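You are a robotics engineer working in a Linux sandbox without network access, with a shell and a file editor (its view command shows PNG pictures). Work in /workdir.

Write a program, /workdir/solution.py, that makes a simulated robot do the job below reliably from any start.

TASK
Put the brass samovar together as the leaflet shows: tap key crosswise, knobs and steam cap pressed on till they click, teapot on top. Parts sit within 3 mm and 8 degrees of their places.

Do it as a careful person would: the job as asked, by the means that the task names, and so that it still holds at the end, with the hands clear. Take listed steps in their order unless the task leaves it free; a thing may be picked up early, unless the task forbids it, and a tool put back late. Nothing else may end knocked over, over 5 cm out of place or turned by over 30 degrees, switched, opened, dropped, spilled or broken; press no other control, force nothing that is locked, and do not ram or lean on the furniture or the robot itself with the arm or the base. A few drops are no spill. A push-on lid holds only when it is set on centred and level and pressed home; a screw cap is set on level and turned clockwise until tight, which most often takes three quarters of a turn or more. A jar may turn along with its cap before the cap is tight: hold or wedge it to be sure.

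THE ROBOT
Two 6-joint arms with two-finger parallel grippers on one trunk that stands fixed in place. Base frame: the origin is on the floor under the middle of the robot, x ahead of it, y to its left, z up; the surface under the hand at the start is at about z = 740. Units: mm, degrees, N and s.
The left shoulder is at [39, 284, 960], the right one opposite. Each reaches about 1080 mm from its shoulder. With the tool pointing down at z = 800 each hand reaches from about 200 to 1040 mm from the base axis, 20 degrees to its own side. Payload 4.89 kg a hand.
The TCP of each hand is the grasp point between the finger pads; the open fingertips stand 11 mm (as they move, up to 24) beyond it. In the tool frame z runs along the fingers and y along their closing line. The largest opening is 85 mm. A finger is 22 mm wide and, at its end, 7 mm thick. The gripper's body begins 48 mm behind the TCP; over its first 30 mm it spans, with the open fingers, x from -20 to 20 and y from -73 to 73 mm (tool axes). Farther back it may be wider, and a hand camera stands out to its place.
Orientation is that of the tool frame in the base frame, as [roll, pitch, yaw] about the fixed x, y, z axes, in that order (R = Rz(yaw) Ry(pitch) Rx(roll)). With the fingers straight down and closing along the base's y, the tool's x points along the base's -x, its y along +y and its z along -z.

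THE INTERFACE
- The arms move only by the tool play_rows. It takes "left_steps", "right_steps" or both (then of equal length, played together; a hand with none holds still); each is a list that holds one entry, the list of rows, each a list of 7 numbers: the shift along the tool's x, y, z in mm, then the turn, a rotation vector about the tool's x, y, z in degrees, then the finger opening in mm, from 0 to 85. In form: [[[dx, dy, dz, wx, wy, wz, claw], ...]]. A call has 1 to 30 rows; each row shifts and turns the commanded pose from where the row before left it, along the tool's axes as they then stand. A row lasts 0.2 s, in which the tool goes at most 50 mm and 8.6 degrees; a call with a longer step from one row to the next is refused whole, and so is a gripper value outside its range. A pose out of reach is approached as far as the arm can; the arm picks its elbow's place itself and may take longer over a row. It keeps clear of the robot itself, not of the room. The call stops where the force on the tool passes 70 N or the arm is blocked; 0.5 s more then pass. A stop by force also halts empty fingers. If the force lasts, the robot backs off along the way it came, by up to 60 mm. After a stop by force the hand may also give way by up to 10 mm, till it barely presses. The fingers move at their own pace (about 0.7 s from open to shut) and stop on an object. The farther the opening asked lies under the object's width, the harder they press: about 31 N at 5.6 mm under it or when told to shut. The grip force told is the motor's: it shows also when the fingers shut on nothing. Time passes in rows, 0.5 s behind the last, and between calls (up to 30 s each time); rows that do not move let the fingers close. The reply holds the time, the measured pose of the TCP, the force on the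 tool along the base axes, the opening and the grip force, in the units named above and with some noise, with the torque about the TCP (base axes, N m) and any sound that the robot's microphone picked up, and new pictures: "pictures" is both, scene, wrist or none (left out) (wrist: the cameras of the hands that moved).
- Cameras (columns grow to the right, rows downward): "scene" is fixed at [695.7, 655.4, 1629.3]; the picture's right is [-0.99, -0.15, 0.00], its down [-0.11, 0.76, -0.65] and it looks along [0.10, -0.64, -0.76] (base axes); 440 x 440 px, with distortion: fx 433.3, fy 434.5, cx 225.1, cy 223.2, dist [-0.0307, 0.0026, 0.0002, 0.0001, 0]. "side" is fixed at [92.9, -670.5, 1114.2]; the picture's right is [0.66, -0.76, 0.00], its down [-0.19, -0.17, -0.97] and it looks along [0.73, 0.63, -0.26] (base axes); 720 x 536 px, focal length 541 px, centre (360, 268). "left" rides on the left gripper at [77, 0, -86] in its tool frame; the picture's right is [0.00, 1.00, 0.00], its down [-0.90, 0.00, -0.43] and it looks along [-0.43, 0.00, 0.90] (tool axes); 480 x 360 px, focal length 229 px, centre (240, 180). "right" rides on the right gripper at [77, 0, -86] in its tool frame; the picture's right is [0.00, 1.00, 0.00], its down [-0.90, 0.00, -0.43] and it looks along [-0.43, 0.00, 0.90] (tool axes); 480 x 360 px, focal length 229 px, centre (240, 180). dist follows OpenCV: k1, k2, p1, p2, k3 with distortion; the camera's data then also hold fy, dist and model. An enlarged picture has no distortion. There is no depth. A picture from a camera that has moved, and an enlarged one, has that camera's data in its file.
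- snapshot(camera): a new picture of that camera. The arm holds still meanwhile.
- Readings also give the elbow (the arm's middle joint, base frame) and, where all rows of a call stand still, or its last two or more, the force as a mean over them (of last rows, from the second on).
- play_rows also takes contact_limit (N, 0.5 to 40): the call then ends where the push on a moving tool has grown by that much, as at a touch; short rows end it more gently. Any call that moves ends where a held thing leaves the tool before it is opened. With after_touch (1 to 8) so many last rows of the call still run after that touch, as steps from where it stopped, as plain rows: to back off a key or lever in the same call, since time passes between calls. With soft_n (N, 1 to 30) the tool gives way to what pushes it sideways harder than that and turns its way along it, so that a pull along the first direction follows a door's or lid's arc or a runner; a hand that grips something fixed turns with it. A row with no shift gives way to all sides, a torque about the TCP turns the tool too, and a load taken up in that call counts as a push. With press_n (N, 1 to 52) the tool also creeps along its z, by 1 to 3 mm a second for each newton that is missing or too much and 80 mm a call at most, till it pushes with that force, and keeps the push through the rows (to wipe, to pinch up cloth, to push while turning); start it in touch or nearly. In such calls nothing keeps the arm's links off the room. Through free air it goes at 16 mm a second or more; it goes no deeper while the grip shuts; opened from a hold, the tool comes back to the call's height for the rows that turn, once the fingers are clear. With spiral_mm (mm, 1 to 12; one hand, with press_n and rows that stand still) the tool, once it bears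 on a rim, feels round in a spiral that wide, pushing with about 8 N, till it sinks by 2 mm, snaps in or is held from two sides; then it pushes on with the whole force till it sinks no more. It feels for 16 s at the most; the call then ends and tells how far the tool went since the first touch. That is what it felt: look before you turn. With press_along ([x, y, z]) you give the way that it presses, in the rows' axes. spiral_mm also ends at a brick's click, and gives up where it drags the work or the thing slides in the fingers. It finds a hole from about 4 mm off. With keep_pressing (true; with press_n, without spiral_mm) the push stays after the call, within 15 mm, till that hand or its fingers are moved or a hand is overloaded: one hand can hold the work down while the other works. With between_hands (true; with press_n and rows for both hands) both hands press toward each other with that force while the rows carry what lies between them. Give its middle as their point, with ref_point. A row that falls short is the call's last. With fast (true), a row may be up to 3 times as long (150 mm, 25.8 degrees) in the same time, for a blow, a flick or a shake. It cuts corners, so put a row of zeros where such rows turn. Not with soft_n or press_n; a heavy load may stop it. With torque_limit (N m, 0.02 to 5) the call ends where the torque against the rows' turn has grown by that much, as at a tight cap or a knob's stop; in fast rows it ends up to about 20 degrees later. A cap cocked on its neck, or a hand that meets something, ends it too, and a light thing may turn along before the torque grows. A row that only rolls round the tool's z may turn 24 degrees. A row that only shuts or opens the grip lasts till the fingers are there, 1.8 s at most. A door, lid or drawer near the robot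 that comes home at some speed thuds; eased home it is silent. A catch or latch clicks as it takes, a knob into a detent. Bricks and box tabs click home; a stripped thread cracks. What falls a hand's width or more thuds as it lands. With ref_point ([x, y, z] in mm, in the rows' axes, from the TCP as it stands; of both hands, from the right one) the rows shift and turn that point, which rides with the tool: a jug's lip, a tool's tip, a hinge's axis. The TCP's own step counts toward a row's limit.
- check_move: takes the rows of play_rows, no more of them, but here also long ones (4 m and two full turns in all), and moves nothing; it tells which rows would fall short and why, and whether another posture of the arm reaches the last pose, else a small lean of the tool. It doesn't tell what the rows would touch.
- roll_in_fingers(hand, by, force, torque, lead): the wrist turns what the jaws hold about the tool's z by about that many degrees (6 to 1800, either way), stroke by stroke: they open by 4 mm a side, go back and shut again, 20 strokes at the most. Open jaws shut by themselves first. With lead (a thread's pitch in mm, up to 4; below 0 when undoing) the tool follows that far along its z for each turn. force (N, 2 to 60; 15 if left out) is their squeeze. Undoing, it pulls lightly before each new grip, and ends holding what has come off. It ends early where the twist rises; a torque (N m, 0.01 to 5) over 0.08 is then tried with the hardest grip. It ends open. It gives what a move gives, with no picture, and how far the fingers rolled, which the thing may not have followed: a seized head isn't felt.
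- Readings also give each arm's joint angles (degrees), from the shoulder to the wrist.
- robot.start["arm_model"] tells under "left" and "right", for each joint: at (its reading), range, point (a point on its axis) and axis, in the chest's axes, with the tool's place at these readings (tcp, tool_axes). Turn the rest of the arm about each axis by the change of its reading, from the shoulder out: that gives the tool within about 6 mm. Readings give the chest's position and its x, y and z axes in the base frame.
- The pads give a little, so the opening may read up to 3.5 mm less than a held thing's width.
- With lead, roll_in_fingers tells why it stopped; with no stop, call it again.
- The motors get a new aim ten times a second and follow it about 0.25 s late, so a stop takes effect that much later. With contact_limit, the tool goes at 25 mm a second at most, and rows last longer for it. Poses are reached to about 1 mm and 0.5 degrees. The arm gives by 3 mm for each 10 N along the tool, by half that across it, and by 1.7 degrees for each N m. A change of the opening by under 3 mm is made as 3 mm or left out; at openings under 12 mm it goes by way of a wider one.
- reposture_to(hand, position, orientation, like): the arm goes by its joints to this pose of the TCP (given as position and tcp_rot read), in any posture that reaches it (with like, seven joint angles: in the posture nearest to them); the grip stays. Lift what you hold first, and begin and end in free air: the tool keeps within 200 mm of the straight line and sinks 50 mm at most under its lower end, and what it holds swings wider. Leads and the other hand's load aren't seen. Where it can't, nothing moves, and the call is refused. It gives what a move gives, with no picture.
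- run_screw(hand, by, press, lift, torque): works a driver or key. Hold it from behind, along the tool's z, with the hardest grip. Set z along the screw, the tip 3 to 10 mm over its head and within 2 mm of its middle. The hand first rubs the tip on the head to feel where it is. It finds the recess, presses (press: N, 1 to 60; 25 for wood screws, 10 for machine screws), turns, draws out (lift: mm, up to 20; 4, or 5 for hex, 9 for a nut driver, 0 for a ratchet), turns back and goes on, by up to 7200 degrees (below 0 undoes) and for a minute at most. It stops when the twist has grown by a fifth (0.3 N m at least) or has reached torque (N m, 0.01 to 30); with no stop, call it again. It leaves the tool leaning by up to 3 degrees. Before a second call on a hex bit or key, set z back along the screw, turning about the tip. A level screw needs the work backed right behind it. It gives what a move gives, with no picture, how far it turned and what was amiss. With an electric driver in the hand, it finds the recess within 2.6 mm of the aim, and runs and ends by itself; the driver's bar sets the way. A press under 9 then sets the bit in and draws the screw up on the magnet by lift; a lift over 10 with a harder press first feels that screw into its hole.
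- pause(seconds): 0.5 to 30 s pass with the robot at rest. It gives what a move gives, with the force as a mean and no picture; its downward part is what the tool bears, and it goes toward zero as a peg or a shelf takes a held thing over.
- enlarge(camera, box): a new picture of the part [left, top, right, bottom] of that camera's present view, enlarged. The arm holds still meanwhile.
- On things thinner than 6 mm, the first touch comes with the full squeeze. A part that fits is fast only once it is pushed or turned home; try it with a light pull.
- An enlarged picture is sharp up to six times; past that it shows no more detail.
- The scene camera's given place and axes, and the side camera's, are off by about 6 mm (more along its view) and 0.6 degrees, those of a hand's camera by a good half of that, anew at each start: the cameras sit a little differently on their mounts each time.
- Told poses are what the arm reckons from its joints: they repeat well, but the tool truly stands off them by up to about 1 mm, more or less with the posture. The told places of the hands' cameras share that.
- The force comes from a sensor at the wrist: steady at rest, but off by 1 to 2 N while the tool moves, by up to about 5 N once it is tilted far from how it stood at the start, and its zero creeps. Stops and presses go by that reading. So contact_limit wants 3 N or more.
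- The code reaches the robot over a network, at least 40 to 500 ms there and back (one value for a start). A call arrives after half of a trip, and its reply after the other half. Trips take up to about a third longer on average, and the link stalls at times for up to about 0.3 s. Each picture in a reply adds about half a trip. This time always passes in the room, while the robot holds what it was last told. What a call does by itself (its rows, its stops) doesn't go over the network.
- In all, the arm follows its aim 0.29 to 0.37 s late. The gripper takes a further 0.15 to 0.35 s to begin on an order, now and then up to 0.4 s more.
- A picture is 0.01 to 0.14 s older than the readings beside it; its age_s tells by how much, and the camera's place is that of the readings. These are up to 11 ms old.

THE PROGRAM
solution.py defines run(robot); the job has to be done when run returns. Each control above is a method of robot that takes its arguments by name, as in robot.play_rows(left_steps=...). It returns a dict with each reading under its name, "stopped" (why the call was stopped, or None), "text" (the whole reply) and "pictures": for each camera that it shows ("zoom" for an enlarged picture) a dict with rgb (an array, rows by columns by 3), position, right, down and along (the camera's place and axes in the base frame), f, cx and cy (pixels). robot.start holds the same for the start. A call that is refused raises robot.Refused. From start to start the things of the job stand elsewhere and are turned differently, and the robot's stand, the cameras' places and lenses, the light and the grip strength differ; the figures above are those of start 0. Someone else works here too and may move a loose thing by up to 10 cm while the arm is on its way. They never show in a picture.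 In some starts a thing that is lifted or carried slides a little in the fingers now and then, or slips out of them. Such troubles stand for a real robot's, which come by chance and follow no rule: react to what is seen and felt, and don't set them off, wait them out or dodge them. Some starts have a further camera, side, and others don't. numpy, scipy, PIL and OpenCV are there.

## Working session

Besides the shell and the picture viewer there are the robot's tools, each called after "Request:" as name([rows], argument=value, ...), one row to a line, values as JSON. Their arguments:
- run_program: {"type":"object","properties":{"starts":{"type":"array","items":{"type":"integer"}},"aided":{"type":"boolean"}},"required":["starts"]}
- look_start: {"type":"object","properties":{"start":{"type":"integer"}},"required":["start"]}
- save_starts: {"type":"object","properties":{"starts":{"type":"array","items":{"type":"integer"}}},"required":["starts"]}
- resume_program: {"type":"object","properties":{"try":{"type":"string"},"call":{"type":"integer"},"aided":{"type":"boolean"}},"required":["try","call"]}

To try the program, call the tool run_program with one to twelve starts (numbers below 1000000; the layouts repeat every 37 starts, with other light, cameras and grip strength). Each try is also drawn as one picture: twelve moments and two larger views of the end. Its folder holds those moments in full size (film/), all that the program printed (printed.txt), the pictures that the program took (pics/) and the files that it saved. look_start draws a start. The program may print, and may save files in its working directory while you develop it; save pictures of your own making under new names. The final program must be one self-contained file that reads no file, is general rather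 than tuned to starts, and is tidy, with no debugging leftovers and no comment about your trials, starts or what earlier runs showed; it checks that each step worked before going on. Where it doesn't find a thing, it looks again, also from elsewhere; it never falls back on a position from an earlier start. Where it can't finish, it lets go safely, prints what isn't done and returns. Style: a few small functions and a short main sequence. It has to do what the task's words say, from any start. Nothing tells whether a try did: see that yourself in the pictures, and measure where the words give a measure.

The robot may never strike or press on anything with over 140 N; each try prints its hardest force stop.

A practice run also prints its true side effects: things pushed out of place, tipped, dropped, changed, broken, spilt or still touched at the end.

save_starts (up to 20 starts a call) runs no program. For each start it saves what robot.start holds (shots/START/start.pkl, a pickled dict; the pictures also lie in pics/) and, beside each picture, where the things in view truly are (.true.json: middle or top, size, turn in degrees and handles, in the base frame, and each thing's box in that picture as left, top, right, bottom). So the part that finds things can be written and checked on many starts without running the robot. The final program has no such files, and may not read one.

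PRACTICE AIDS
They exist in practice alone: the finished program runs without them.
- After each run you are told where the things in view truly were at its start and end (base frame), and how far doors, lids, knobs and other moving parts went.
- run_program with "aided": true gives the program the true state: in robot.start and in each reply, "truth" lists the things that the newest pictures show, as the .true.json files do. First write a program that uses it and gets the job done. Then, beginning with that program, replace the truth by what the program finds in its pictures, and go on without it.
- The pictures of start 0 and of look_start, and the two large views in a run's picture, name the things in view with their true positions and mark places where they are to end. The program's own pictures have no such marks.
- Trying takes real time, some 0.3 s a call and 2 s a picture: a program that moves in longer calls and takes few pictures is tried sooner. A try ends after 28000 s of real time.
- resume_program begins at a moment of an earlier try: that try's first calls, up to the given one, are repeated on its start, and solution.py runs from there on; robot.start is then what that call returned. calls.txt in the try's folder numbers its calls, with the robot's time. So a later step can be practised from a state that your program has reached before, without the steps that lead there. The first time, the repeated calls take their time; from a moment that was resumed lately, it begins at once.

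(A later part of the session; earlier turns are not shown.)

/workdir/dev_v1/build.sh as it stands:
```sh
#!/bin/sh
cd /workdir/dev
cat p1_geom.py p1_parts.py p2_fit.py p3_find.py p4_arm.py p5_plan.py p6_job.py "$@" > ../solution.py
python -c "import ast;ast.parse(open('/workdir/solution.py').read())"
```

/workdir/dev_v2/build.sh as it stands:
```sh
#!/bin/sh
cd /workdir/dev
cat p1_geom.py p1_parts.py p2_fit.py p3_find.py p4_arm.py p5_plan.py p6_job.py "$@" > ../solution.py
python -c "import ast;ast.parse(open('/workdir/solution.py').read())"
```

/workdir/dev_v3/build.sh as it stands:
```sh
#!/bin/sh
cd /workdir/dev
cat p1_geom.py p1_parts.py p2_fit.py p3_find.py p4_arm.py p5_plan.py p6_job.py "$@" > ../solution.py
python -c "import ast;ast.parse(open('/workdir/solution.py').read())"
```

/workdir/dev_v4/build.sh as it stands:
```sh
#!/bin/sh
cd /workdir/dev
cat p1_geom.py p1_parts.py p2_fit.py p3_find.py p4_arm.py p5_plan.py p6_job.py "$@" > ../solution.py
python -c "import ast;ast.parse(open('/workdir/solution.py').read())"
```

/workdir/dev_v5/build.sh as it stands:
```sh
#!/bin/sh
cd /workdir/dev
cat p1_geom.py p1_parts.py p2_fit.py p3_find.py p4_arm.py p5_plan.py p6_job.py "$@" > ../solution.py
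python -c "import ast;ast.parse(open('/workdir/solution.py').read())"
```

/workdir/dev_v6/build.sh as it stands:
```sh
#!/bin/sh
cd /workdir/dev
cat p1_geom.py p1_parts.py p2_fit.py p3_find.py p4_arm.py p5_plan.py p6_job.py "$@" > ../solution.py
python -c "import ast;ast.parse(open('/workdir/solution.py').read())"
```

```bash
cd /workdir/dev && ./build.sh && rm -rf ../dev_v7 && cp -r ../dev ../dev_v7 && cp ../solution.py ../final_v7.py && cd .. && diff final_v6.py solution.py; grep -c "dbg\|pickle\|inject\|imwrite" solution.py; awk 'length>120' solution.py | wc -l; ls runs | grep -c "start\(58\|59\|62\)$"
```

```text
656c656
<     spare = np.minimum(joints - (-70, -60, 6, -40, 15, -173), (80, 105, 150, 260, 163, 173) - joints).min(-1)
---
>     spare = np.minimum(joints - (-70, -60, 6, 25, 15, -173), (80, 105, 150, 230, 147, 173) - joints).min(-1)
729c729
<             if stopped := reply["stopped"]:
---
>             if stopped := reply["stopped"] or ("fell short" if "out of reach" in reply["text"] else None):
1256a1257,1267
>     def look_in_seat(self, part):
>         """Look whether a part that does not show on the table is in its seat."""
>         with suppress(Trouble):
>             if part.base and part.base.pose is not None:
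>                 arm = self.arms["left" if part.place[1, 3] > 0 else "right"]
>                 arm.opening = 85
>                 self.travel(arm, shift(*part.place[:3, 3] + (2 * part.box.half[2] + 70) * Z) @ aimed(0, 15))
>                 part.pose = self.examine(arm, part, part.place)
>         if part.pose is None:
>             raise Trouble(f"the {part.name} is nowhere to be seen")
> 
1263c1274
<                     raise Trouble(f"the {part.name} is nowhere to be seen")
---
>                     self.look_in_seat(part)
1311d1321
<             part.misses.append(tool)
1330c1340,1342
<         """Carry the held part to the goal on the table, or without a goal to its seat, and set it down."""
---
>         """Carry the held part to the goal on the table, or without a goal to its seat, and set it down.
> 
>         Further tries aim a little nearer or farther, since the camera judges distance least well."""
1334c1346
<         for slack in 2.5, 2.5, 5, 5:
---
>         for slack, offset in (2.5, 0), (2.5, -1.3), (5, 1.3), (5, 0):
1339c1351
<             tool = target @ inv(held)
---
>             tool = shift(*offset * np.cross(arm.pose[:3, 1], Z)) @ target @ inv(held)
1394c1406
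<         if norm(error[:3, 3]) > 2.5 + part.clicks or norm(turn_of(error)) > 5:
---
>         if norm(error[:3, 3]) > 2.5 + part.clicks or norm(turn_of(error)) > 3:
1406a1419
>         part.misses.append(part.pose @ grasp)
1413d1425
<             part.misses.append(origin)
1415a1428
>         part.misses.pop()
0
0
0
```

Request:
run_program(starts=[30,31,32,33,34,35,36,58,59,62])

```text
start 30: the program ran to its end; ended at 709 s after 263 calls; force stops 0; side effects: none; picture: runs/057_start30/film.png
truly, at the start (base frame, mm): fire grate middle [611.0, 144.0, 755.0], turned 126.0 degrees; samovar urn middle [973.0, 325.0, 824.0], turned 151.0 degrees; tap key middle [718.0, -1.0, 768.0], turned -64.0 degrees; samovar lid middle [877.0, -53.0, 753.0], turned -7.0 degrees; samovar crown middle [652.0, -270.0, 756.0], turned -16.0 degrees; small teapot middle [821.0, -287.0, 773.0], turned -175.0 degrees; small teapot lid middle [657.0, 545.0, 755.0], turned -4.0 degrees; lid knob middle [935.0, 73.0, 751.0], turned 43.0 degrees; lid knob middle [739.0, -124.0, 751.0], turned -139.0 degrees; steam cap middle [632.0, -127.0, 748.0], turned 124.0 degrees; key block middle [655.0, 330.0, 753.0], turned -90.0 degrees; samovar stand middle [820.0, 100.0, 767.0], turned -90.0 degrees
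truly, at the end (base frame, mm): fire grate middle [820.0, 101.0, 785.0], turned 56.0 degrees; samovar urn middle [793.0, 100.0, 865.0], turned -90.0 degrees; tap key middle [731.0, 99.0, 848.0], turned -90.0 degrees; samovar lid middle [822.0, 100.0, 918.0], turned -90.0 degrees; samovar crown middle [821.0, 100.0, 951.0], turned 15.0 degrees; small teapot middle [822.0, 101.0, 986.0], turned -90.0 degrees; small teapot lid middle [822.0, 100.0, 1027.0], turned -165.0 degrees; lid knob middle [822.0, 148.0, 931.0], turned 173.0 degrees; lid knob middle [822.0, 52.0, 931.0], turned -119.0 degrees; steam cap middle [870.0, 100.0, 928.0], turned -63.0 degrees; key block middle [655.0, 330.0, 753.0], turned -90.0 degrees

start 31: the program ran to its end; ended at 588 s after 226 calls; force stops 0; side effects: none; picture: runs/057_start31/film.png
truly, at the start (base frame, mm): fire grate middle [744.0, 85.0, 755.0], turned 88.0 degrees; samovar urn middle [959.0, 285.0, 824.0], turned 18.0 degrees; tap key middle [787.0, 322.0, 768.0], turned 19.0 degrees; samovar lid middle [792.0, -129.0, 753.0], turned -7.0 degrees; samovar crown middle [759.0, -385.0, 756.0], turned 155.0 degrees; small teapot middle [919.0, -426.0, 773.0], turned 5.0 degrees; small teapot lid middle [731.0, 183.0, 755.0], turned 42.0 degrees; lid knob middle [752.0, -269.0, 751.0], turned 59.0 degrees; lid knob middle [772.0, 0.0, 751.0], turned 28.0 degrees; steam cap middle [697.0, -278.0, 748.0], turned 26.0 degrees; key block middle [705.0, 280.0, 753.0], turned -90.0 degrees; samovar stand middle [870.0, 50.0, 767.0], turned -90.0 degrees
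truly, at the end (base frame, mm): fire grate middle [870.0, 50.0, 785.0], turned 99.0 degrees; samovar urn middle [843.0, 51.0, 865.0], turned -90.0 degrees; tap key middle [782.0, 51.0, 848.0], turned -91.0 degrees; samovar lid middle [872.0, 50.0, 918.0], turned -91.0 degrees; samovar crown middle [872.0, 50.0, 951.0], turned 84.0 degrees; small teapot middle [872.0, 49.0, 986.0], turned -90.0 degrees; small teapot lid middle [872.0, 48.0, 1027.0], turned 130.0 degrees; lid knob middle [871.0, 2.0, 931.0], turned -133.0 degrees; lid knob middle [873.0, 98.0, 931.0], turned 129.0 degrees; steam cap middle [920.0, 49.0, 928.0], turned -44.0 degrees

start 32: the program ran to its end; ended at 742 s after 275 calls; force stops 0; side effects: none; picture: runs/057_start32/film.png
truly, at the start (base frame, mm): fire grate middle [730.0, 57.0, 755.0], turned -47.0 degrees; samovar urn middle [1043.0, 269.0, 824.0], turned -107.0 degrees; tap key middle [821.0, 180.0, 768.0], turned -116.0 degrees; samovar lid middle [771.0, -121.0, 753.0], turned 143.0 degrees; samovar crown middle [727.0, -280.0, 756.0], turned 14.0 degrees; small teapot middle [920.0, -310.0, 773.0], turned 110.0 degrees; small teapot lid middle [798.0, 270.0, 755.0], turned 179.0 degrees; lid knob middle [732.0, 170.0, 751.0], turned -81.0 degrees; lid knob middle [1022.0, -17.0, 751.0], turned -12.0 degrees; steam cap middle [670.0, 136.0, 748.0], turned -71.0 degrees; key block middle [705.0, 280.0, 753.0], turned -90.0 degrees
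truly, at the end (base frame, mm): fire grate middle [870.0, 50.0, 785.0], turned -37.0 degrees; samovar urn middle [843.0, 49.0, 865.0], turned -89.0 degrees; tap key middle [782.0, 49.0, 848.0], turned -89.0 degrees; samovar lid middle [872.0, 50.0, 918.0], turned -89.0 degrees; samovar crown middle [872.0, 49.0, 951.0], turned 44.0 degrees; small teapot middle [873.0, 49.0, 986.0], turned -90.0 degrees; small teapot lid middle [873.0, 49.0, 1027.0], turned -151.0 degrees; lid knob middle [871.0, 98.0, 931.0], turned -85.0 degrees; lid knob middle [873.0, 2.0, 931.0], turned -159.0 degrees; steam cap middle [920.0, 51.0, 928.0], turned 168.0 degrees

start 33: the program ran to its end; ended at 691 s after 288 calls; force stops 0; side effects: none; picture: runs/057_start33/film.png
truly, at the start (base frame, mm): fire grate middle [714.0, 103.0, 755.0], turned -108.0 degrees; samovar urn middle [964.0, 274.0, 824.0], turned 153.0 degrees; tap key middle [684.0, 308.0, 768.0], turned -125.0 degrees; samovar lid middle [892.0, -367.0, 753.0], turned 16.0 degrees; samovar crown middle [709.0, -151.0, 756.0], turned 27.0 degrees; small teapot middle [742.0, -358.0, 773.0], turned 75.0 degrees; small teapot lid middle [767.0, 436.0, 755.0], turned 158.0 degrees; lid knob middle [955.0, 105.0, 751.0], turned -35.0 degrees; lid knob middle [790.0, -154.0, 751.0], turned -97.0 degrees; steam cap middle [733.0, -23.0, 748.0], turned 122.0 degrees; key block middle [705.0, 230.0, 753.0], turned -90.0 degrees
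truly, at the end (base frame, mm): fire grate middle [870.0, 0.0, 785.0], turned -65.0 degrees; samovar urn middle [842.0, 0.0, 865.0], turned -89.0 degrees; tap key middle [781.0, -1.0, 848.0], turned -89.0 degrees; samovar lid middle [871.0, 0.0, 918.0], turned -87.0 degrees; samovar crown middle [871.0, 1.0, 951.0], turned -62.0 degrees; small teapot middle [871.0, 2.0, 986.0], turned -90.0 degrees; small teapot lid middle [870.0, 2.0, 1027.0], turned -133.0 degrees; lid knob middle [869.0, 48.0, 931.0], turned 44.0 degrees; lid knob middle [873.0, -48.0, 931.0], turned -117.0 degrees; steam cap middle [919.0, 2.0, 928.0], turned -143.0 degrees

start 34: the program ran to its end; ended at 717 s after 294 calls; force stops 0; side effects: none; picture: runs/057_start34/film.png
truly, at the start (base frame, mm): fire grate middle [688.0, 14.0, 755.0], turned 44.0 degrees; samovar urn middle [905.0, 246.0, 824.0], turned -89.0 degrees; tap key middle [669.0, -99.0, 768.0], turned -77.0 degrees; samovar lid middle [886.0, -311.0, 753.0], turned 78.0 degrees; samovar crown middle [721.0, -405.0, 756.0], turned -126.0 degrees; small teapot middle [662.0, -215.0, 773.0], turned 133.0 degrees; small teapot lid middle [706.0, 336.0, 755.0], turned 168.0 degrees; lid knob middle [826.0, -500.0, 751.0], turned -7.0 degrees; lid knob middle [917.0, -205.0, 751.0], turned 13.0 degrees; steam cap middle [712.0, -101.0, 748.0], turned 65.0 degrees; samovar stand middle [820.0, -100.0, 767.0], turned -90.0 degrees; key block middle [655.0, 130.0, 753.0], turned -90.0 degrees; leaflet middle [1107.0, -352.0, 873.0], turned -91.0 degrees
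truly, at the end (base frame, mm): fire grate middle [820.0, -101.0, 785.0], turned 14.0 degrees; samovar urn middle [792.0, -100.0, 865.0], turned -90.0 degrees; tap key middle [731.0, -100.0, 848.0], turned -90.0 degrees; samovar lid middle [821.0, -99.0, 918.0], turned -90.0 degrees; samovar crown middle [820.0, -101.0, 951.0], turned 154.0 degrees; small teapot middle [820.0, -99.0, 986.0], turned -90.0 degrees; small teapot lid middle [819.0, -100.0, 1027.0], turned -122.0 degrees; lid knob middle [821.0, -147.0, 931.0], turned -130.0 degrees; lid knob middle [820.0, -51.0, 931.0], turned -103.0 degrees; steam cap middle [869.0, -99.0, 928.0], turned -142.0 degrees

start 35: the program ran to its end; ended at 613 s after 231 calls; force stops 0; side effects: none; picture: runs/057_start35/film.png
truly, at the start (base frame, mm): fire grate middle [701.0, 123.0, 755.0], turned 136.0 degrees; samovar urn middle [954.0, 314.0, 824.0], turned 65.0 degrees; tap key middle [613.0, 115.0, 768.0], turned -114.0 degrees; samovar lid middle [774.0, -59.0, 753.0], turned -176.0 degrees; samovar crown middle [724.0, -340.0, 756.0], turned 10.0 degrees; small teapot middle [901.0, -284.0, 773.0], turned -101.0 degrees; small teapot lid middle [689.0, 419.0, 755.0], turned -112.0 degrees; lid knob middle [720.0, -201.0, 751.0], turned 88.0 degrees; lid knob middle [854.0, -177.0, 751.0], turned -49.0 degrees; steam cap middle [913.0, -177.0, 748.0], turned 33.0 degrees; key block middle [655.0, 330.0, 753.0], turned -90.0 degrees; samovar stand middle [820.0, 100.0, 767.0], turned -90.0 degrees
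truly, at the end (base frame, mm): fire grate middle [820.0, 101.0, 785.0], turned 136.0 degrees; samovar urn middle [792.0, 98.0, 865.0], turned -90.0 degrees; tap key middle [731.0, 98.0, 848.0], turned -90.0 degrees; samovar lid middle [821.0, 99.0, 918.0], turned -89.0 degrees; samovar crown middle [821.0, 99.0, 951.0], turned -60.0 degrees; small teapot middle [821.0, 99.0, 986.0], turned -90.0 degrees; small teapot lid middle [820.0, 99.0, 1027.0], turned -32.0 degrees; lid knob middle [820.0, 147.0, 931.0], turned 153.0 degrees; lid knob middle [822.0, 51.0, 931.0], turned -130.0 degrees; steam cap middle [869.0, 99.0, 928.0], turned -107.0 degrees; key block middle [655.0, 330.0, 753.0], turned -90.0 degrees

start 36: the program ran to its end; ended at 640 s after 247 calls; force stops 0; side effects: none; picture: runs/057_start36/film.png
truly, at the start (base frame, mm): fire grate middle [659.0, -114.0, 755.0], turned -11.0 degrees; samovar urn middle [917.0, 155.0, 824.0], turned 118.0 degrees; tap key middle [737.0, 111.0, 768.0], turned 74.0 degrees; samovar lid middle [858.0, -209.0, 753.0], turned -12.0 degrees; samovar crown middle [700.0, -381.0, 756.0], turned 79.0 degrees; small teapot middle [885.0, -391.0, 773.0], turned -105.0 degrees; small teapot lid middle [854.0, 371.0, 755.0], turned -35.0 degrees; lid knob middle [603.0, -282.0, 751.0], turned 123.0 degrees; lid knob middle [659.0, 23.0, 751.0], turned -144.0 degrees; steam cap middle [666.0, -480.0, 748.0], turned -44.0 degrees; key block middle [655.0, 180.0, 753.0], turned -90.0 degrees; samovar stand middle [820.0, -50.0, 767.0], turned -90.0 degrees
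truly, at the end (base frame, mm): fire grate middle [820.0, -50.0, 785.0], turned -11.0 degrees; samovar urn middle [792.0, -49.0, 865.0], turned -89.0 degrees; tap key middle [731.0, -51.0, 848.0], turned 91.0 degrees; samovar lid middle [822.0, -50.0, 918.0], turned -89.0 degrees; samovar crown middle [821.0, -49.0, 951.0], turned -16.0 degrees; small teapot middle [822.0, -48.0, 986.0], turned -89.0 degrees; small teapot lid middle [822.0, -48.0, 1027.0], turned -54.0 degrees; lid knob middle [822.0, -98.0, 931.0], turned -140.0 degrees; lid knob middle [821.0, -2.0, 931.0], turned 130.0 degrees; steam cap middle [870.0, -49.0, 928.0], turned 81.0 degrees

start 58: the program ran to its end; ended at 673 s after 251 calls; force stops 0; side effects: none; picture: runs/057_start58/film.png
truly, at the start (base frame, mm): fire grate middle [789.0, 249.0, 755.0], turned 115.0 degrees; samovar urn middle [1013.0, 219.0, 824.0], turned 28.0 degrees; tap key middle [668.0, 450.0, 768.0], turned -28.0 degrees; samovar lid middle [904.0, -247.0, 753.0], turned 135.0 degrees; samovar crown middle [743.0, -244.0, 756.0], turned -60.0 degrees; small teapot middle [883.0, -423.0, 773.0], turned -20.0 degrees; small teapot lid middle [723.0, 144.0, 755.0], turned 114.0 degrees; lid knob middle [677.0, -25.0, 751.0], turned 114.0 degrees; lid knob middle [664.0, -117.0, 751.0], turned -87.0 degrees; steam cap middle [919.0, 27.0, 748.0], turned 26.0 degrees; key block middle [655.0, 230.0, 753.0], turned -90.0 degrees; samovar stand middle [820.0, 0.0, 767.0], turned -90.0 degrees
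truly, at the end (base frame, mm): fire grate middle [820.0, -1.0, 785.0], turned 39.0 degrees; samovar urn middle [792.0, -1.0, 865.0], turned -90.0 degrees; tap key middle [730.0, -1.0, 848.0], turned -90.0 degrees; samovar lid middle [821.0, -2.0, 918.0], turned -90.0 degrees; samovar crown middle [820.0, 0.0, 951.0], turned -130.0 degrees; small teapot middle [821.0, 0.0, 986.0], turned -90.0 degrees; small teapot lid middle [820.0, 0.0, 1027.0], turned -156.0 degrees; lid knob middle [821.0, 46.0, 931.0], turned 103.0 degrees; lid knob middle [821.0, -50.0, 931.0], turned -131.0 degrees; steam cap middle [869.0, -2.0, 928.0], turned -164.0 degrees

start 59: the program ran to its end; ended at 749 s after 277 calls; force stops 0; side effects: none; picture: runs/057_start59/film.png
truly, at the start (base frame, mm): fire grate middle [632.0, 111.0, 755.0], turned -138.0 degrees; samovar urn middle [921.0, 241.0, 824.0], turned -47.0 degrees; tap key middle [638.0, 348.0, 768.0], turned 178.0 degrees; samovar lid middle [869.0, -232.0, 753.0], turned 19.0 degrees; samovar crown middle [646.0, -374.0, 756.0], turned -87.0 degrees; small teapot middle [800.0, -401.0, 773.0], turned 144.0 degrees; small teapot lid middle [734.0, 364.0, 755.0], turned -165.0 degrees; lid knob middle [663.0, -284.0, 751.0], turned 67.0 degrees; lid knob middle [801.0, -105.0, 751.0], turned 167.0 degrees; steam cap middle [611.0, -120.0, 748.0], turned -118.0 degrees; key block middle [655.0, 230.0, 753.0], turned -90.0 degrees
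truly, at the end (base frame, mm): fire grate middle [819.0, 0.0, 785.0], turned -168.0 degrees; samovar urn middle [793.0, -1.0, 865.0], turned -90.0 degrees; tap key middle [731.0, -1.0, 848.0], turned -90.0 degrees; samovar lid middle [822.0, 0.0, 918.0], turned -90.0 degrees; samovar crown middle [822.0, -1.0, 951.0], turned 74.0 degrees; small teapot middle [823.0, 0.0, 986.0], turned -90.0 degrees; small teapot lid middle [822.0, 0.0, 1027.0], turned -96.0 degrees; lid knob middle [822.0, -48.0, 931.0], turned -124.0 degrees; lid knob middle [822.0, 48.0, 931.0], turned 123.0 degrees; steam cap middle [870.0, 0.0, 928.0], turned -14.0 degrees

start 62: the program ran to its end; ended at 639 s after 251 calls; force stops 0; side effects: none; picture: runs/057_start62/film.png
truly, at the start (base frame, mm): fire grate middle [798.0, 133.0, 755.0], turned 120.0 degrees; samovar urn middle [1028.0, 230.0, 824.0], turned 3.0 degrees; tap key middle [656.0, 325.0, 768.0], turned 38.0 degrees; samovar lid middle [709.0, -209.0, 753.0], turned -170.0 degrees; samovar crown middle [700.0, -345.0, 756.0], turned 93.0 degrees; small teapot middle [869.0, -389.0, 773.0], turned -134.0 degrees; small teapot lid middle [825.0, 245.0, 755.0], turned -46.0 degrees; lid knob middle [603.0, -219.0, 751.0], turned -180.0 degrees; lid knob middle [705.0, -1.0, 751.0], turned -125.0 degrees; steam cap middle [624.0, -401.0, 748.0], turned 42.0 degrees; key block middle [655.0, 230.0, 753.0], turned -90.0 degrees; samovar stand middle [820.0, 0.0, 767.0], turned -90.0 degrees
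truly, at the end (base frame, mm): fire grate middle [822.0, -1.0, 785.0], turned -110.0 degrees; samovar urn middle [792.0, 0.0, 865.0], turned -90.0 degrees; tap key middle [730.0, 0.0, 848.0], turned -90.0 degrees; samovar lid middle [820.0, -1.0, 918.0], turned -90.0 degrees; samovar crown middle [821.0, 0.0, 951.0], turned 14.0 degrees; small teapot middle [823.0, 0.0, 986.0], turned -91.0 degrees; small teapot lid middle [823.0, 1.0, 1027.0], turned -57.0 degrees; lid knob middle [821.0, -49.0, 931.0], turned -130.0 degrees; lid knob middle [820.0, 47.0, 931.0], turned 103.0 degrees; steam cap middle [868.0, 0.0, 928.0], turned -116.0 degrees
```

```bash
cd /workdir && cmp solution.py final_v7.py && echo same && wc -l solution.py && ls runs | tail -15 && for d in runs/057_*; do echo "$d: calls $(wc -l < $d/calls.txt) pics $(ls $d/pics | grep -c png) printed: $(wc -c < $d/printed.txt)"; done
```

```text
same
1510 solution.py
052_start236
053_start57
054_start236
055_start236
056_start57
057_start30
057_start31
057_start32
057_start33
057_start34
057_start35
057_start36
057_start58
057_start59
057_start62
runs/057_start30: calls 263 pics 77 printed: 0
runs/057_start31: calls 226 pics 77 printed: 0
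runs/057_start32: calls 275 pics 79 printed: 0
runs/057_start33: calls 288 pics 93 printed: 0
runs/057_start34: calls 294 pics 92 printed: 0
runs/057_start35: calls 231 pics 73 printed: 0
runs/057_start36: calls 247 pics 74 printed: 0
runs/057_start58: calls 251 pics 74 printed: 0
runs/057_start59: calls 277 pics 88 printed: 0
runs/057_start62: calls 251 pics 81 printed: 0
```

View /workdir/runs/057_start33/film.png

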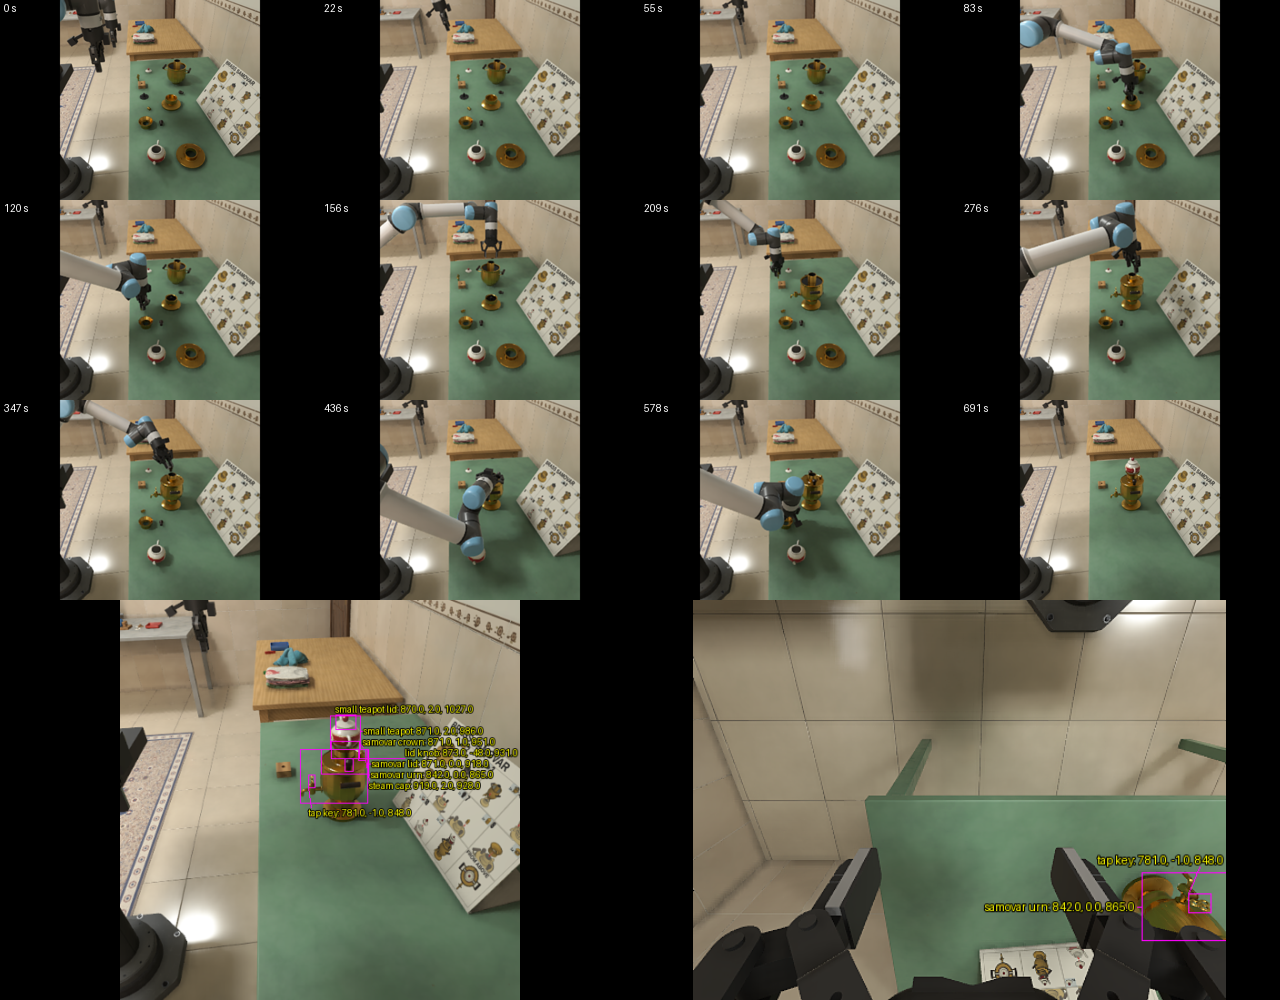

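```bash
cd /workdir && ls runs/057_start33 && sed -n 1,90p runs/057_start33/calls.txt | cut -c1-220
```

```text
calls.txt
film
film.png
pics
printed.txt
solution.py
1 3.4 s play_rows
2 5.3 s play_rows
3 5.4 s enlarge
4 10.3 s play_rows
5 12.2 s play_rows
6 12.3 s enlarge
7 16.6 s play_rows
8 16.7 s snapshot
9 16.9 s enlarge
10 17.8 s enlarge
11 18.6 s enlarge
12 19.5 s enlarge
13 20.3 s enlarge
14 21.0 s enlarge
15 21.4 s enlarge
16 21.9 s enlarge
17 22.4 s enlarge
18 23.1 s enlarge
19 24.5 s enlarge
20 24.9 s enlarge
21 25.3 s enlarge
22 25.5 s enlarge
23 25.9 s enlarge
24 30.1 s play_rows
25 30.2 s snapshot
26 30.4 s enlarge
27 30.9 s enlarge
28 31.1 s enlarge
29 31.5 s enlarge
30 32.1 s enlarge
31 33.1 s enlarge
32 33.3 s enlarge
33 33.6 s enlarge
34 33.9 s enlarge
35 34.2 s enlarge
36 34.4 s enlarge
37 34.7 s enlarge
38 34.9 s enlarge
39 35.2 s enlarge
40 35.4 s enlarge
41 40.3 s play_rows
42 44.0 s play_rows
43 44.1 s snapshot
44 44.3 s enlarge
45 44.7 s enlarge
46 49.5 s play_rows
47 49.5 s snapshot
48 54.6 s play_rows
49 59.5 s play_rows
50 59.6 s enlarge
51 61.1 s play_rows
52 67.2 s play_rows
53 69.1 s play_rows
54 70.6 s play_rows
55 75.2 s play_rows
56 75.3 s enlarge
57 75.5 s enlarge
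58 77.2 s play_rows
59 83.4 s play_rows
60 85.1 s play_rows
61 87.0 s play_rows
62 87.1 s enlarge
63 97.9 s play_rows
64 103.6 s play_rows
65 103.7 s enlarge
66 105.5 s play_rows
67 111.6 s play_rows
68 113.3 s play_rows
69 114.8 s play_rows
70 120.1 s play_rows
71 120.2 s enlarge
72 121.8 s play_rows
73 124.9 s play_rows
74 126.6 s play_rows
75 128.5 s play_rows
76 134.8 s play_rows
77 140.4 s play_rows
78 140.4 s enlarge
79 146.0 s play_rows
80 146.1 s snapshot
81 146.2 s enlarge
82 149.4 s enlarge
83 156.2 s play_rows
84 156.3 s enlarge
85 158.8 s play_rows
86 164.9 s play_rows
87 167.5 s play_rows
88 169.0 s play_rows
89 177.3 s play_rows
90 180.1 s play_rows
```

```bash
cd /workdir && grep -n "^def \|^class " solution.py | head -150; grep -n "dbg\|open(\|pickle\|truth\|imwrite" solution.py
```

```text
27:class Trouble(Exception):
31:class NoWay(Trouble):
35:class OutOfSight(Trouble):
41:def shift(x=0.0, y=0.0, z=0.0):
47:def turn(vector):
53:def turn_of(pose):
57:def nudge(step):
62:def apply(pose, points):
66:def angle_between(a, b):
70:def swing(a, b):
78:def ring(radius, height, angles):
82:class Lathe:
138:class Block:
168:def rods(radius, *joints):
174:def skin(solids, spacing):
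179:def hidden(bodies, points, eye):
189:def outline(solids, pose, eye, spacing, others):
202:def finger_tip(gap):
207:def bar(a, b, width, thickness):
214:def gripper(gap):
227:def pad_faces(gap):
245:class Part:
293:def urn_solids():
306:def key_solids():
313:def lid_solids():
321:def teapot_solids():
329:def endwise(length):
334:def samovar():
378:class View:
405:def sample(image, pixels):
409:class Probes:
452:def descend(lines, rates, step, spread, blurs):
461:def fit(view, solids, pose, spread, frame=None, others=()):
478:def locate(view, part, pose, spread, frame, others):
493:def true_turn(view, part, pose, others):
513:def chroma(rgb):
518:def table_colour(rgb):
523:def square(size):
527:class Masks:
591:def identify(masks, point, missing, known, fallen):
623:def bodies(parts):
635:def aimed(azimuth, tilt, roll=0.0):
640:def posture(side, poses):
664:def between(start, end, shares, wind):
675:def paced(way, pace):
688:class Arm:
827:class Room:
901:class Shape:
934:def loaded(part, held, gap):
940:def routes(side, start, target, shape, cloud, rise):
974:class Grasps:
1004:def opening_for(width):
1008:class Access:
1052:def shared_grasp(start, end):
1063:def cheapest_chain(stops, ends, legs):
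1077:def first_move(stops, ends, legs, cloud):
1091:def covered(points, cloud):
1097:def plan(room, part, seat):
1127:def loose_grasps(part):
1146:def plan_pull(room, part):
1168:def hemmed_in(room, part, urn):
1177:def fingertip_pose(room, part):
1200:class Fitter:
1497:def run(robot):
```

```bash
cd /workdir && sed -n 1200,1510p solution.py
```

```text
class Fitter:
    """Both arms and what they know of the room."""

    def __init__(self, robot):
        self.room = Room()
        self.arms = {side: Arm(robot, side) for side in SIGN}

    def go(self, arm, target, load=None):
        """Move the arm through free air, by way of its home if need be. A load is carried low over bare table."""
        shape = load or Shape(gripper(arm.gap) + gripper(arm.opening))

        def risk(path):
            return (shape.headroom(path, posture(arm.side, path)[2]) + 30) @ (self.room.danger(path[:, :3, 3]) + 0.1)

        def best(start, end):
            found = routes(arm.side, start, end, shape, self.room.cloud(), LOW if load else HIGH)
            return min(itertools.islice(found, 13), key=risk, default=None) if load else next(found, None)

        for stops in [arm.aim, target], [arm.aim, arm.home, target]:
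            paths = [best(*pair) for pair in itertools.pairwise(stops)]
            if all(path is not None for path in paths):
                return arm.follow(np.vstack(paths))
        raise Trouble(f"the {arm.side} arm finds no free path")

    def travel(self, arm, target):
        """Send the other arm home, then move this one."""
        for other in self.arms.values():
            if other is not arm and other.away:
                self.go(other, other.home)
        self.go(arm, target)

    def scan(self, arm, sightings):
        """Take a picture and look closely at whatever in it could be a missing part."""
        room, tried = self.room, []
        masks = Masks(arm.snapshot(), arm.green, room.leaflet)
        while room.missing() and len(tried) < 14 and (blob := masks.blob(room.known(), tried)):
            tried.append(blob)
            close = Masks(arm.zoom([blob[0]], 2 * blob[1] + 20), arm.green, room.leaflet)
            score, part, pose = identify(close, blob[0], room.missing(), room.known(), fallen=len(room.spots) > 0)
            sightings.append((score, part, pose))
            if score > SURE:
                with suppress(Trouble):
                    part.pose = pose if part.mates > 1 else self.examine(arm, part, pose, strict=True)
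        return masks

    def scans(self):
        """Scan from place after place, beginning with the arm at work. In the end go by doubtful sightings, too."""
        arms, sightings = sorted(self.arms.values(), key=lambda arm: not arm.away), []
        for stations, arm in itertools.product((SURVEY, LOOKOUTS), arms):
            for x, y, z, azimuth, tilt in stations:
                arm.opening = 85
                self.travel(arm, shift(x, SIGN[arm.side] * y, z) @ aimed(SIGN[arm.side] * azimuth, tilt))
                yield self.scan(arm, sightings)
        for score, part, pose in sorted(sightings, key=SCORE, reverse=True):
            if score > DOUBTFUL and part.pose is None:
                part.pose = pose

    def look_in_seat(self, part):
        """Look whether a part that does not show on the table is in its seat."""
        with suppress(Trouble):
            if part.base and part.base.pose is not None:
                arm = self.arms["left" if part.place[1, 3] > 0 else "right"]
                arm.opening = 85
                self.travel(arm, shift(*part.place[:3, 3] + (2 * part.box.half[2] + 70) * Z) @ aimed(0, 15))
                part.pose = self.examine(arm, part, part.place)
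        if part.pose is None:
            raise Trouble(f"the {part.name} is nowhere to be seen")

    def search(self, *parts):
        """Look until these parts are found."""
        scans = self.scans()
        for part in parts:
            while part.pose is None:
                if next(scans, None) is None and part.pose is None:
                    self.look_in_seat(part)

    def prepare(self):
        """Calibrate both cameras, find the parts and map the table."""
        for arm in self.arms.values():
            self.go(arm, arm.home)
            arm.calibrate()
        survey = []
        for masks in self.scans():
            survey.append(masks)
            if len(survey) >= 2 * len(SURVEY) and not self.room.missing():
                break
        self.room.chart(survey)
        self.room.sort_knobs()

    def measure(self, arm, part, pose, spread, frame=None, others=()):
        """The part's pose in an enlarged picture of where it is expected."""
        view = arm.zoom(apply(pose, part.coarse), 8)
        return locate(view, part, pose, spread, frame, [*bodies(self.room.known(part)), *others])

    def examine(self, arm, part, pose, strict=False):
        """Measure a part that rests by itself. If strict, its turn has to be beyond doubt."""
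        if part.mates > 1:
            return self.measure(arm, part, pose, *part.leeway(pose))
        view = arm.zoom(np.vstack([apply(pose @ turn(yaw * Z), part.coarse) for yaw in (0, 90, 180, 270)]), 8)
        others = bodies(self.room.known(part))
        pose = locate(view, part, pose, *part.leeway(pose), others)
        turned = true_turn(view, part, pose, others)
        if turned is None and strict:
            raise Trouble(f"the turn of the {part.name} does not show")
        return pose if turned is None else locate(view, part, turned, *part.leeway(turned), others)

    def pick(self, arm, part, grasp, width):
        """Go to the part, look at it again and shut the fingers on it. Returns its pose in the hand."""
        arm.opening = opening_for(width)
        self.travel(arm, UP @ part.pose @ grasp)
        planned, part.pose = part.pose, None
        part.pose = self.examine(arm, part, planned)
        tool = part.pose @ grasp
        if (np.abs(tool - planned @ grasp)[:3] > (0.1, 0.1, 0.1, 12)).any() \
                or Shape(gripper(arm.gap)).clearance(tool, self.room.cloud(part, fine=True), 3) < 2:
            raise Trouble(f"the {part.name} has moved")
        arm.straight(UP @ tool)
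        touched = arm.lower(tool, 5)
        held, part.pose = inv(arm.pose) @ part.pose, None
        if not touched:
            arm.grip(0)
        if touched or abs(arm.gap - width) > 3.5:
            arm.let_go(opening_for(width))
            raise Trouble(f"the fingers missed the {part.name}")
        return held

    def find_seat(self, arm, part, carried):
        """Measure the base that the carried part is bound for. Returns the part's place on it."""
        try:
            seen = self.measure(arm, part.base, part.base.pose, IN_SEAT, others=[(part.solids, carried)])
        except OutOfSight:
            return part.place
        except Trouble:
            if part.base.base is None:
                part.base.pose = None
            raise
        self.room.move_samovar(part.base, seen)
        return seen @ part.seat

    def put(self, arm, part, held, goal):
        """Carry the held part to the goal on the table, or without a goal to its seat, and set it down.

        Further tries aim a little nearer or farther, since the camera judges distance least well."""
        entry, clicks = (part.entry, part.clicks) if goal is None else (0, False)
        above = shift(z=entry + 18)
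        self.go(arm, above @ (part.place if goal is None else goal) @ inv(held), loaded(part, held, arm.gap))
        for slack, offset in (2.5, 0), (2.5, -1.3), (5, 1.3), (5, 0):
            spread = IN_HAND + np.append(np.zeros(3), 2 * held[:3, 2] ** 2)
            carried = self.measure(arm, part, arm.pose @ held, spread, arm.pose @ shift(z=finger_tip(arm.gap) - 8))
            target = self.find_seat(arm, part, carried) if goal is None else goal
            held = inv(arm.pose) @ carried
            tool = shift(*offset * np.cross(arm.pose[:3, 1], Z)) @ target @ inv(held)
            arm.straight(shift(z=entry + 7) @ tool)
            rest, level, arm.snapped = arm.force, tool[2, 3] + 1.3 * clicks, False
            touched = arm.lower(shift(z=-8) @ tool, 1.6)
            if arm.pose[2, 3] > level + 1.5:
                arm.feel_down(rest, level + 0.5)
            if touched and arm.pose[2, 3] < level + slack and arm.gap > 2:
                break
            arm.straight(above @ tool)
        else:
            raise Trouble(f"the {part.name} does not go down into its place")
        if clicks:
            arm.press(rest, level - 4)
        arm.let_go(opening_for(arm.gap))
        part.pose, part.mounted = target, clicks and arm.snapped

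    def put_back(self, arm, part, held, origin):
        """After a failed move: if the part is still in the hand, set it down where it was taken from.

        If it has left the hand over its seat, look whether it has dropped in."""
        width = arm.gap
        arm.grip(0)
        with suppress(Trouble):
            if arm.gap > 2:
                self.go(arm, origin, loaded(part, held, arm.gap))
        with suppress(Trouble):
            if arm.gap > 2:
                arm.lower(shift(z=TABLE - arm.aim[2, 3]) @ arm.aim, 3)
        arm.let_go(opening_for(width))
        if part.base.pose is not None and norm((arm.pose @ held - part.place)[:2, 3]) < 50:
            part.pose = self.examine(arm, part, part.place)

    def press_home(self, part):
        """Press on the middle of the part's top with the edge of the shut fingertips until it clicks."""
        side, touch = fingertip_pose(self.room, part)
        arm = self.arms[side]
        arm.opening, arm.snapped = 0, False
        self.travel(arm, UP @ shift(*part.top) @ touch)
        for offset in 0, -0.7, 0.7:
            part.pose = self.measure(arm, part, part.pose, IN_SEAT)
            tool = shift(*part.top + offset * X) @ touch
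            arm.straight(shift(z=7) @ tool)
            rest = arm.force
            arm.lower(shift(z=-4) @ tool, 1.6)
            arm.press(rest, arm.pose[2, 3] - 3)
            arm.straight(UP @ tool)
            if arm.snapped:
                part.mounted = True
                return
        raise Trouble(f"the {part.name} does not click")

    def check(self, arm, part):
        """Look whether the part that has just been let go sits in its place, and see to its click."""
        seen = self.examine(arm, part, part.pose)
        error = inv(part.pose) @ seen
        if norm(error[:3, 3]) > 2.5 + part.clicks or norm(turn_of(error)) > 3:
            part.pose = seen
            raise Trouble(f"the {part.name} does not sit right")
        part.pose = shift(z=part.place[2, 3] + 1.3 * part.clicks - seen[2, 3]) @ seen @ turn(swing(Z, seen[2, :3]))
        if part.clicks:
            self.press_home(part)
        else:
            part.mounted = True

    def move(self, part, seat):
        """Plan and make one move of the part: into the seat or on the way to it, or without a seat aside."""
        side, grasp, width, goal = plan(self.room, part, seat)
        arm = self.arms[side]
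        part.misses.append(part.pose @ grasp)
        held = self.pick(arm, part, grasp, width)
        origin = shift(z=20 if part.on_table(arm.pose @ held) else HOVER) @ arm.aim
        try:
            arm.straight(origin)
            self.put(arm, part, held, None if goal is seat else goal)
        except Trouble:
            self.put_back(arm, part, held, origin)
            raise
        part.misses.pop()
        if goal is seat and not part.mounted:
            self.check(arm, part)

    def pull(self, part):
        """Take a part that no proper grasp can reach anyhow, and draw it into the open."""
        side, opening, start, end = plan_pull(self.room, part)
        arm = self.arms[side]
        arm.opening = opening
        self.travel(arm, start @ BACK)
        part.pose = None
        part.misses.append(start)
        try:
            if not arm.play([*paced([arm.aim, start], 4), start], contact_limit=4):
                arm.grip(0)
                arm.play(paced([start, shift(z=3) @ start, end], 5), contact_limit=8)
        finally:
            arm.grip(opening)
            arm.straight(arm.aim @ BACK)

    def free(self, part):
        """Get at a part that no proper grasp can reach: move a loose neighbour away, or else pull the part out."""
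        for other in self.room.neighbours(part):
            try:
                return self.move(other, None)
            except NoWay:
                continue
            except Trouble:
                return self.search(other)
        return self.pull(part)

    def set_aside(self, part, urn):
        """Move the part to a free spot if the urn, once in its place, would be in the way of taking it."""
        for _ in range(3):
            with suppress(Trouble):
                self.search(part, urn.base)
                if hemmed_in(self.room, part, urn):
                    self.move(part, None)
                return

    def advance(self, part):
        """Bring the part a step nearer to its place."""
        toppled = part.name == "urn" and part.pose[2, 2] < 0.9
        try:
            self.move(part, None if toppled else part.place)
        except NoWay:
            self.free(part)

    def mount(self, part):
        """Move the part, looking and planning anew after any trouble, until it sits in its place."""
        why = "it keeps ending up elsewhere"
        for _ in range(24):
            self.search(part, part.base)
            try:
                self.advance(part)
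            except NoWay:
                raise
            except Trouble as trouble:
                why = trouble
            if part.mounted:
                return
        raise Trouble(f"gave up on the {part.name}: {why}")

    def withdraw(self):
        for arm in self.arms.values():
            with suppress(Trouble):
                self.go(arm, arm.home)


def run(robot):
    fitter = Fitter(robot)
    _, _, grate, urn, *later = fitter.room.parts
    try:
        fitter.prepare()
        fitter.mount(grate)
        for part in later:
            fitter.set_aside(part, urn)
        for part in urn, *later:
            fitter.mount(part)
    except Trouble as trouble:
        undone = ", ".join(part.name for part in (grate, urn, *later) if not part.mounted)
        print(f"Stopped, because {trouble}. Not in place: {undone}.")
    fitter.withdraw()
```

```bash
cd /workdir && for d in runs/057_*; do echo "== $d  end: $(tail -1 $d/calls.txt)"; awk '$4=="snapshot"{printf "%s@%ss ", $1, $2} $4!="snapshot" && $4!="enlarge" && $4!="play_rows"{printf "[%s %s@%ss] ", $4, $1, $2}' $d/calls.txt; echo; cmp $d/solution.py solution.py; done
```

```text
== runs/057_start30  end: 263 708.9 s play_rows
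8@17.9s 24@34.0s 32@46.6s 34@51.0s 113@289.7s 
== runs/057_start31  end: 226 587.7 s play_rows
8@18.6s 21@35.1s 40@55.1s 43@60.2s 
== runs/057_start32  end: 275 741.5 s play_rows
8@17.2s 24@31.8s 32@44.1s 34@48.3s 103@234.4s 133@334.2s 
== runs/057_start33  end: 288 691.3 s play_rows
8@16.7s 25@30.2s 43@44.1s 47@49.5s 80@146.1s 136@321.8s 
== runs/057_start34  end: 294 716.5 s play_rows
8@17.7s 20@30.8s 41@51.8s 48@59.4s 
== runs/057_start35  end: 231 612.6 s play_rows
8@18.1s 24@34.8s 33@47.3s 37@52.5s 
== runs/057_start36  end: 247 639.6 s play_rows
8@19.0s 19@33.8s 31@50.8s 36@57.7s 
== runs/057_start58  end: 251 672.9 s play_rows
8@17.9s 23@32.7s 32@45.7s 34@50.1s 
== runs/057_start59  end: 277 748.5 s play_rows
8@18.3s 23@36.1s 39@54.7s 44@61.8s 99@225.3s 185@474.7s 
== runs/057_start62  end: 251 638.9 s play_rows
8@17.6s 22@31.0s 36@45.4s 40@50.2s 168@419.3s 
```

```bash
cd /workdir && cat > /tmp/sheet57.py <<'EOF'
import glob, os, re
from PIL import Image, ImageDraw
ev = [(30,113),(32,103),(32,133),(33,80),(33,136),(59,99),(59,185),(62,168)]
W,H=250,190
sheet = Image.new("RGB",(W*6,H*len(ev)),"black")
d = ImageDraw.Draw(sheet)
for r,(s,c) in enumerate(ev):
    calls=[l.split() for l in open(f"runs/057_start{s}/calls.txt")]
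    piccalls=[x for x in calls if x[3] in("snapshot","enlarge")]
    pics=sorted(glob.glob(f"runs/057_start{s}/pics/*.png"))
    pics=[p for p in pics if not os.path.basename(p).startswith("000")]
    print(s,c,len(piccalls),len(pics),[os.path.basename(p) for p in pics[:3]])
    i=[int(x[0]) for x in piccalls].index(c)
    off=len(pics)-len(piccalls)
    print("   ", " ".join(f"{x[0]}:{x[1]}{x[3][0]}" for x in calls[c-16:c+3]))
    for k,j in enumerate(range(i-3,i+3)):
        im=Image.open(pics[j+off]).convert("RGB"); im.thumbnail((W-4,H-4))
        sheet.paste(im,(k*W,r*H)); d.text((k*W+3,r*H+3),f"s{s} call {piccalls[j][0]} {piccalls[j][1]}s",fill="yellow")
sheet.save("/workdir/sheet57.png")
EOF
python3 /tmp/sheet57.py
```

```text
30 113 73 73 ['004_zoom.png', '008_zoom.png', '010_left.png']
    98:240.6p 99:252.0p 100:252.1e 101:252.6e 102:254.5p 103:261.3p 104:263.1p 105:264.9p 106:267.0p 107:267.2e 108:274.6p 109:280.5p 110:280.7e 111:288.5p 112:289.5p 113:289.7s 114:290.1e 115:296.4p 116:296.6e
32 103 75 75 ['004_zoom.png', '008_zoom.png', '010_left.png']
    88:189.3p 89:196.0p 90:197.9p 91:199.7p 92:201.6p 93:201.7e 94:209.9p 95:214.2p 96:214.4e 97:216.6p 98:222.7p 99:224.7p 100:226.6p 101:228.5p 102:234.3p 103:234.4s 104:234.7e 105:245.4p 106:248.2p
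32 133 75 75 ['004_zoom.png', '008_zoom.png', '010_left.png']
    118:279.1p 119:280.4p 120:281.8p 121:283.1p 122:284.4p 123:286.6p 124:288.6p 125:302.8p 126:309.8p 127:315.5p 128:317.5p 129:323.8p 130:325.6p 131:327.7p 132:334.1p 133:334.2s 134:334.5e 135:366.8p 136:367.0e
33 80 89 89 ['004_zoom.png', '008_zoom.png', '011_left.png']
    65:103.7e 66:105.5p 67:111.6p 68:113.3p 69:114.8p 70:120.1p 71:120.2e 72:121.8p 73:124.9p 74:126.6p 75:128.5p 76:134.8p 77:140.4p 78:140.4e 79:146.0p 80:146.1s 81:146.2e 82:149.4e 83:156.2p
33 136 89 89 ['004_zoom.png', '008_zoom.png', '011_left.png']
    121:262.2e 122:263.9p 123:270.6p 124:272.8p 125:274.5p 126:276.4p 127:276.4e 128:293.1p 129:298.8p 130:304.5p 131:306.4p 132:312.7p 133:314.4p 134:316.6p 135:321.7p 136:321.8s 137:322.0e 138:327.3p 139:327.3e
59 99 84 84 ['004_zoom.png', '008_zoom.png', '010_left.png']
    84:186.6p 85:188.5p 86:190.6p 87:190.9e 88:198.5p 89:198.8e 90:200.7p 91:207.0p 92:209.1p 93:210.9p 94:215.2p 95:216.7p 96:218.6p 97:220.7p 98:225.0p 99:225.3s 100:225.9e 101:230.6p 102:237.4p
59 185 84 84 ['004_zoom.png', '008_zoom.png', '010_left.png']
    170:419.4p 171:421.8p 172:423.9p 173:442.3p 174:444.8p 175:445.1e 176:447.2p 177:453.6p 178:455.5p 179:457.3p 180:464.1p 181:465.6p 182:467.8p 183:469.9p 184:474.4p 185:474.7s 186:475.1e 187:493.5p 188:493.8e
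62 168 77 77 ['004_zoom.png', '008_zoom.png', '011_left.png']
    153:373.3p 154:373.4e 155:375.4p 156:381.5p 157:383.5p 158:385.1p 159:390.7p 160:390.8e 161:392.5p 162:395.9p 163:397.9p 164:399.9p 165:412.8p 166:412.9e 167:419.2p 168:419.3s 169:419.5e 170:438.0p 171:438.1e
```

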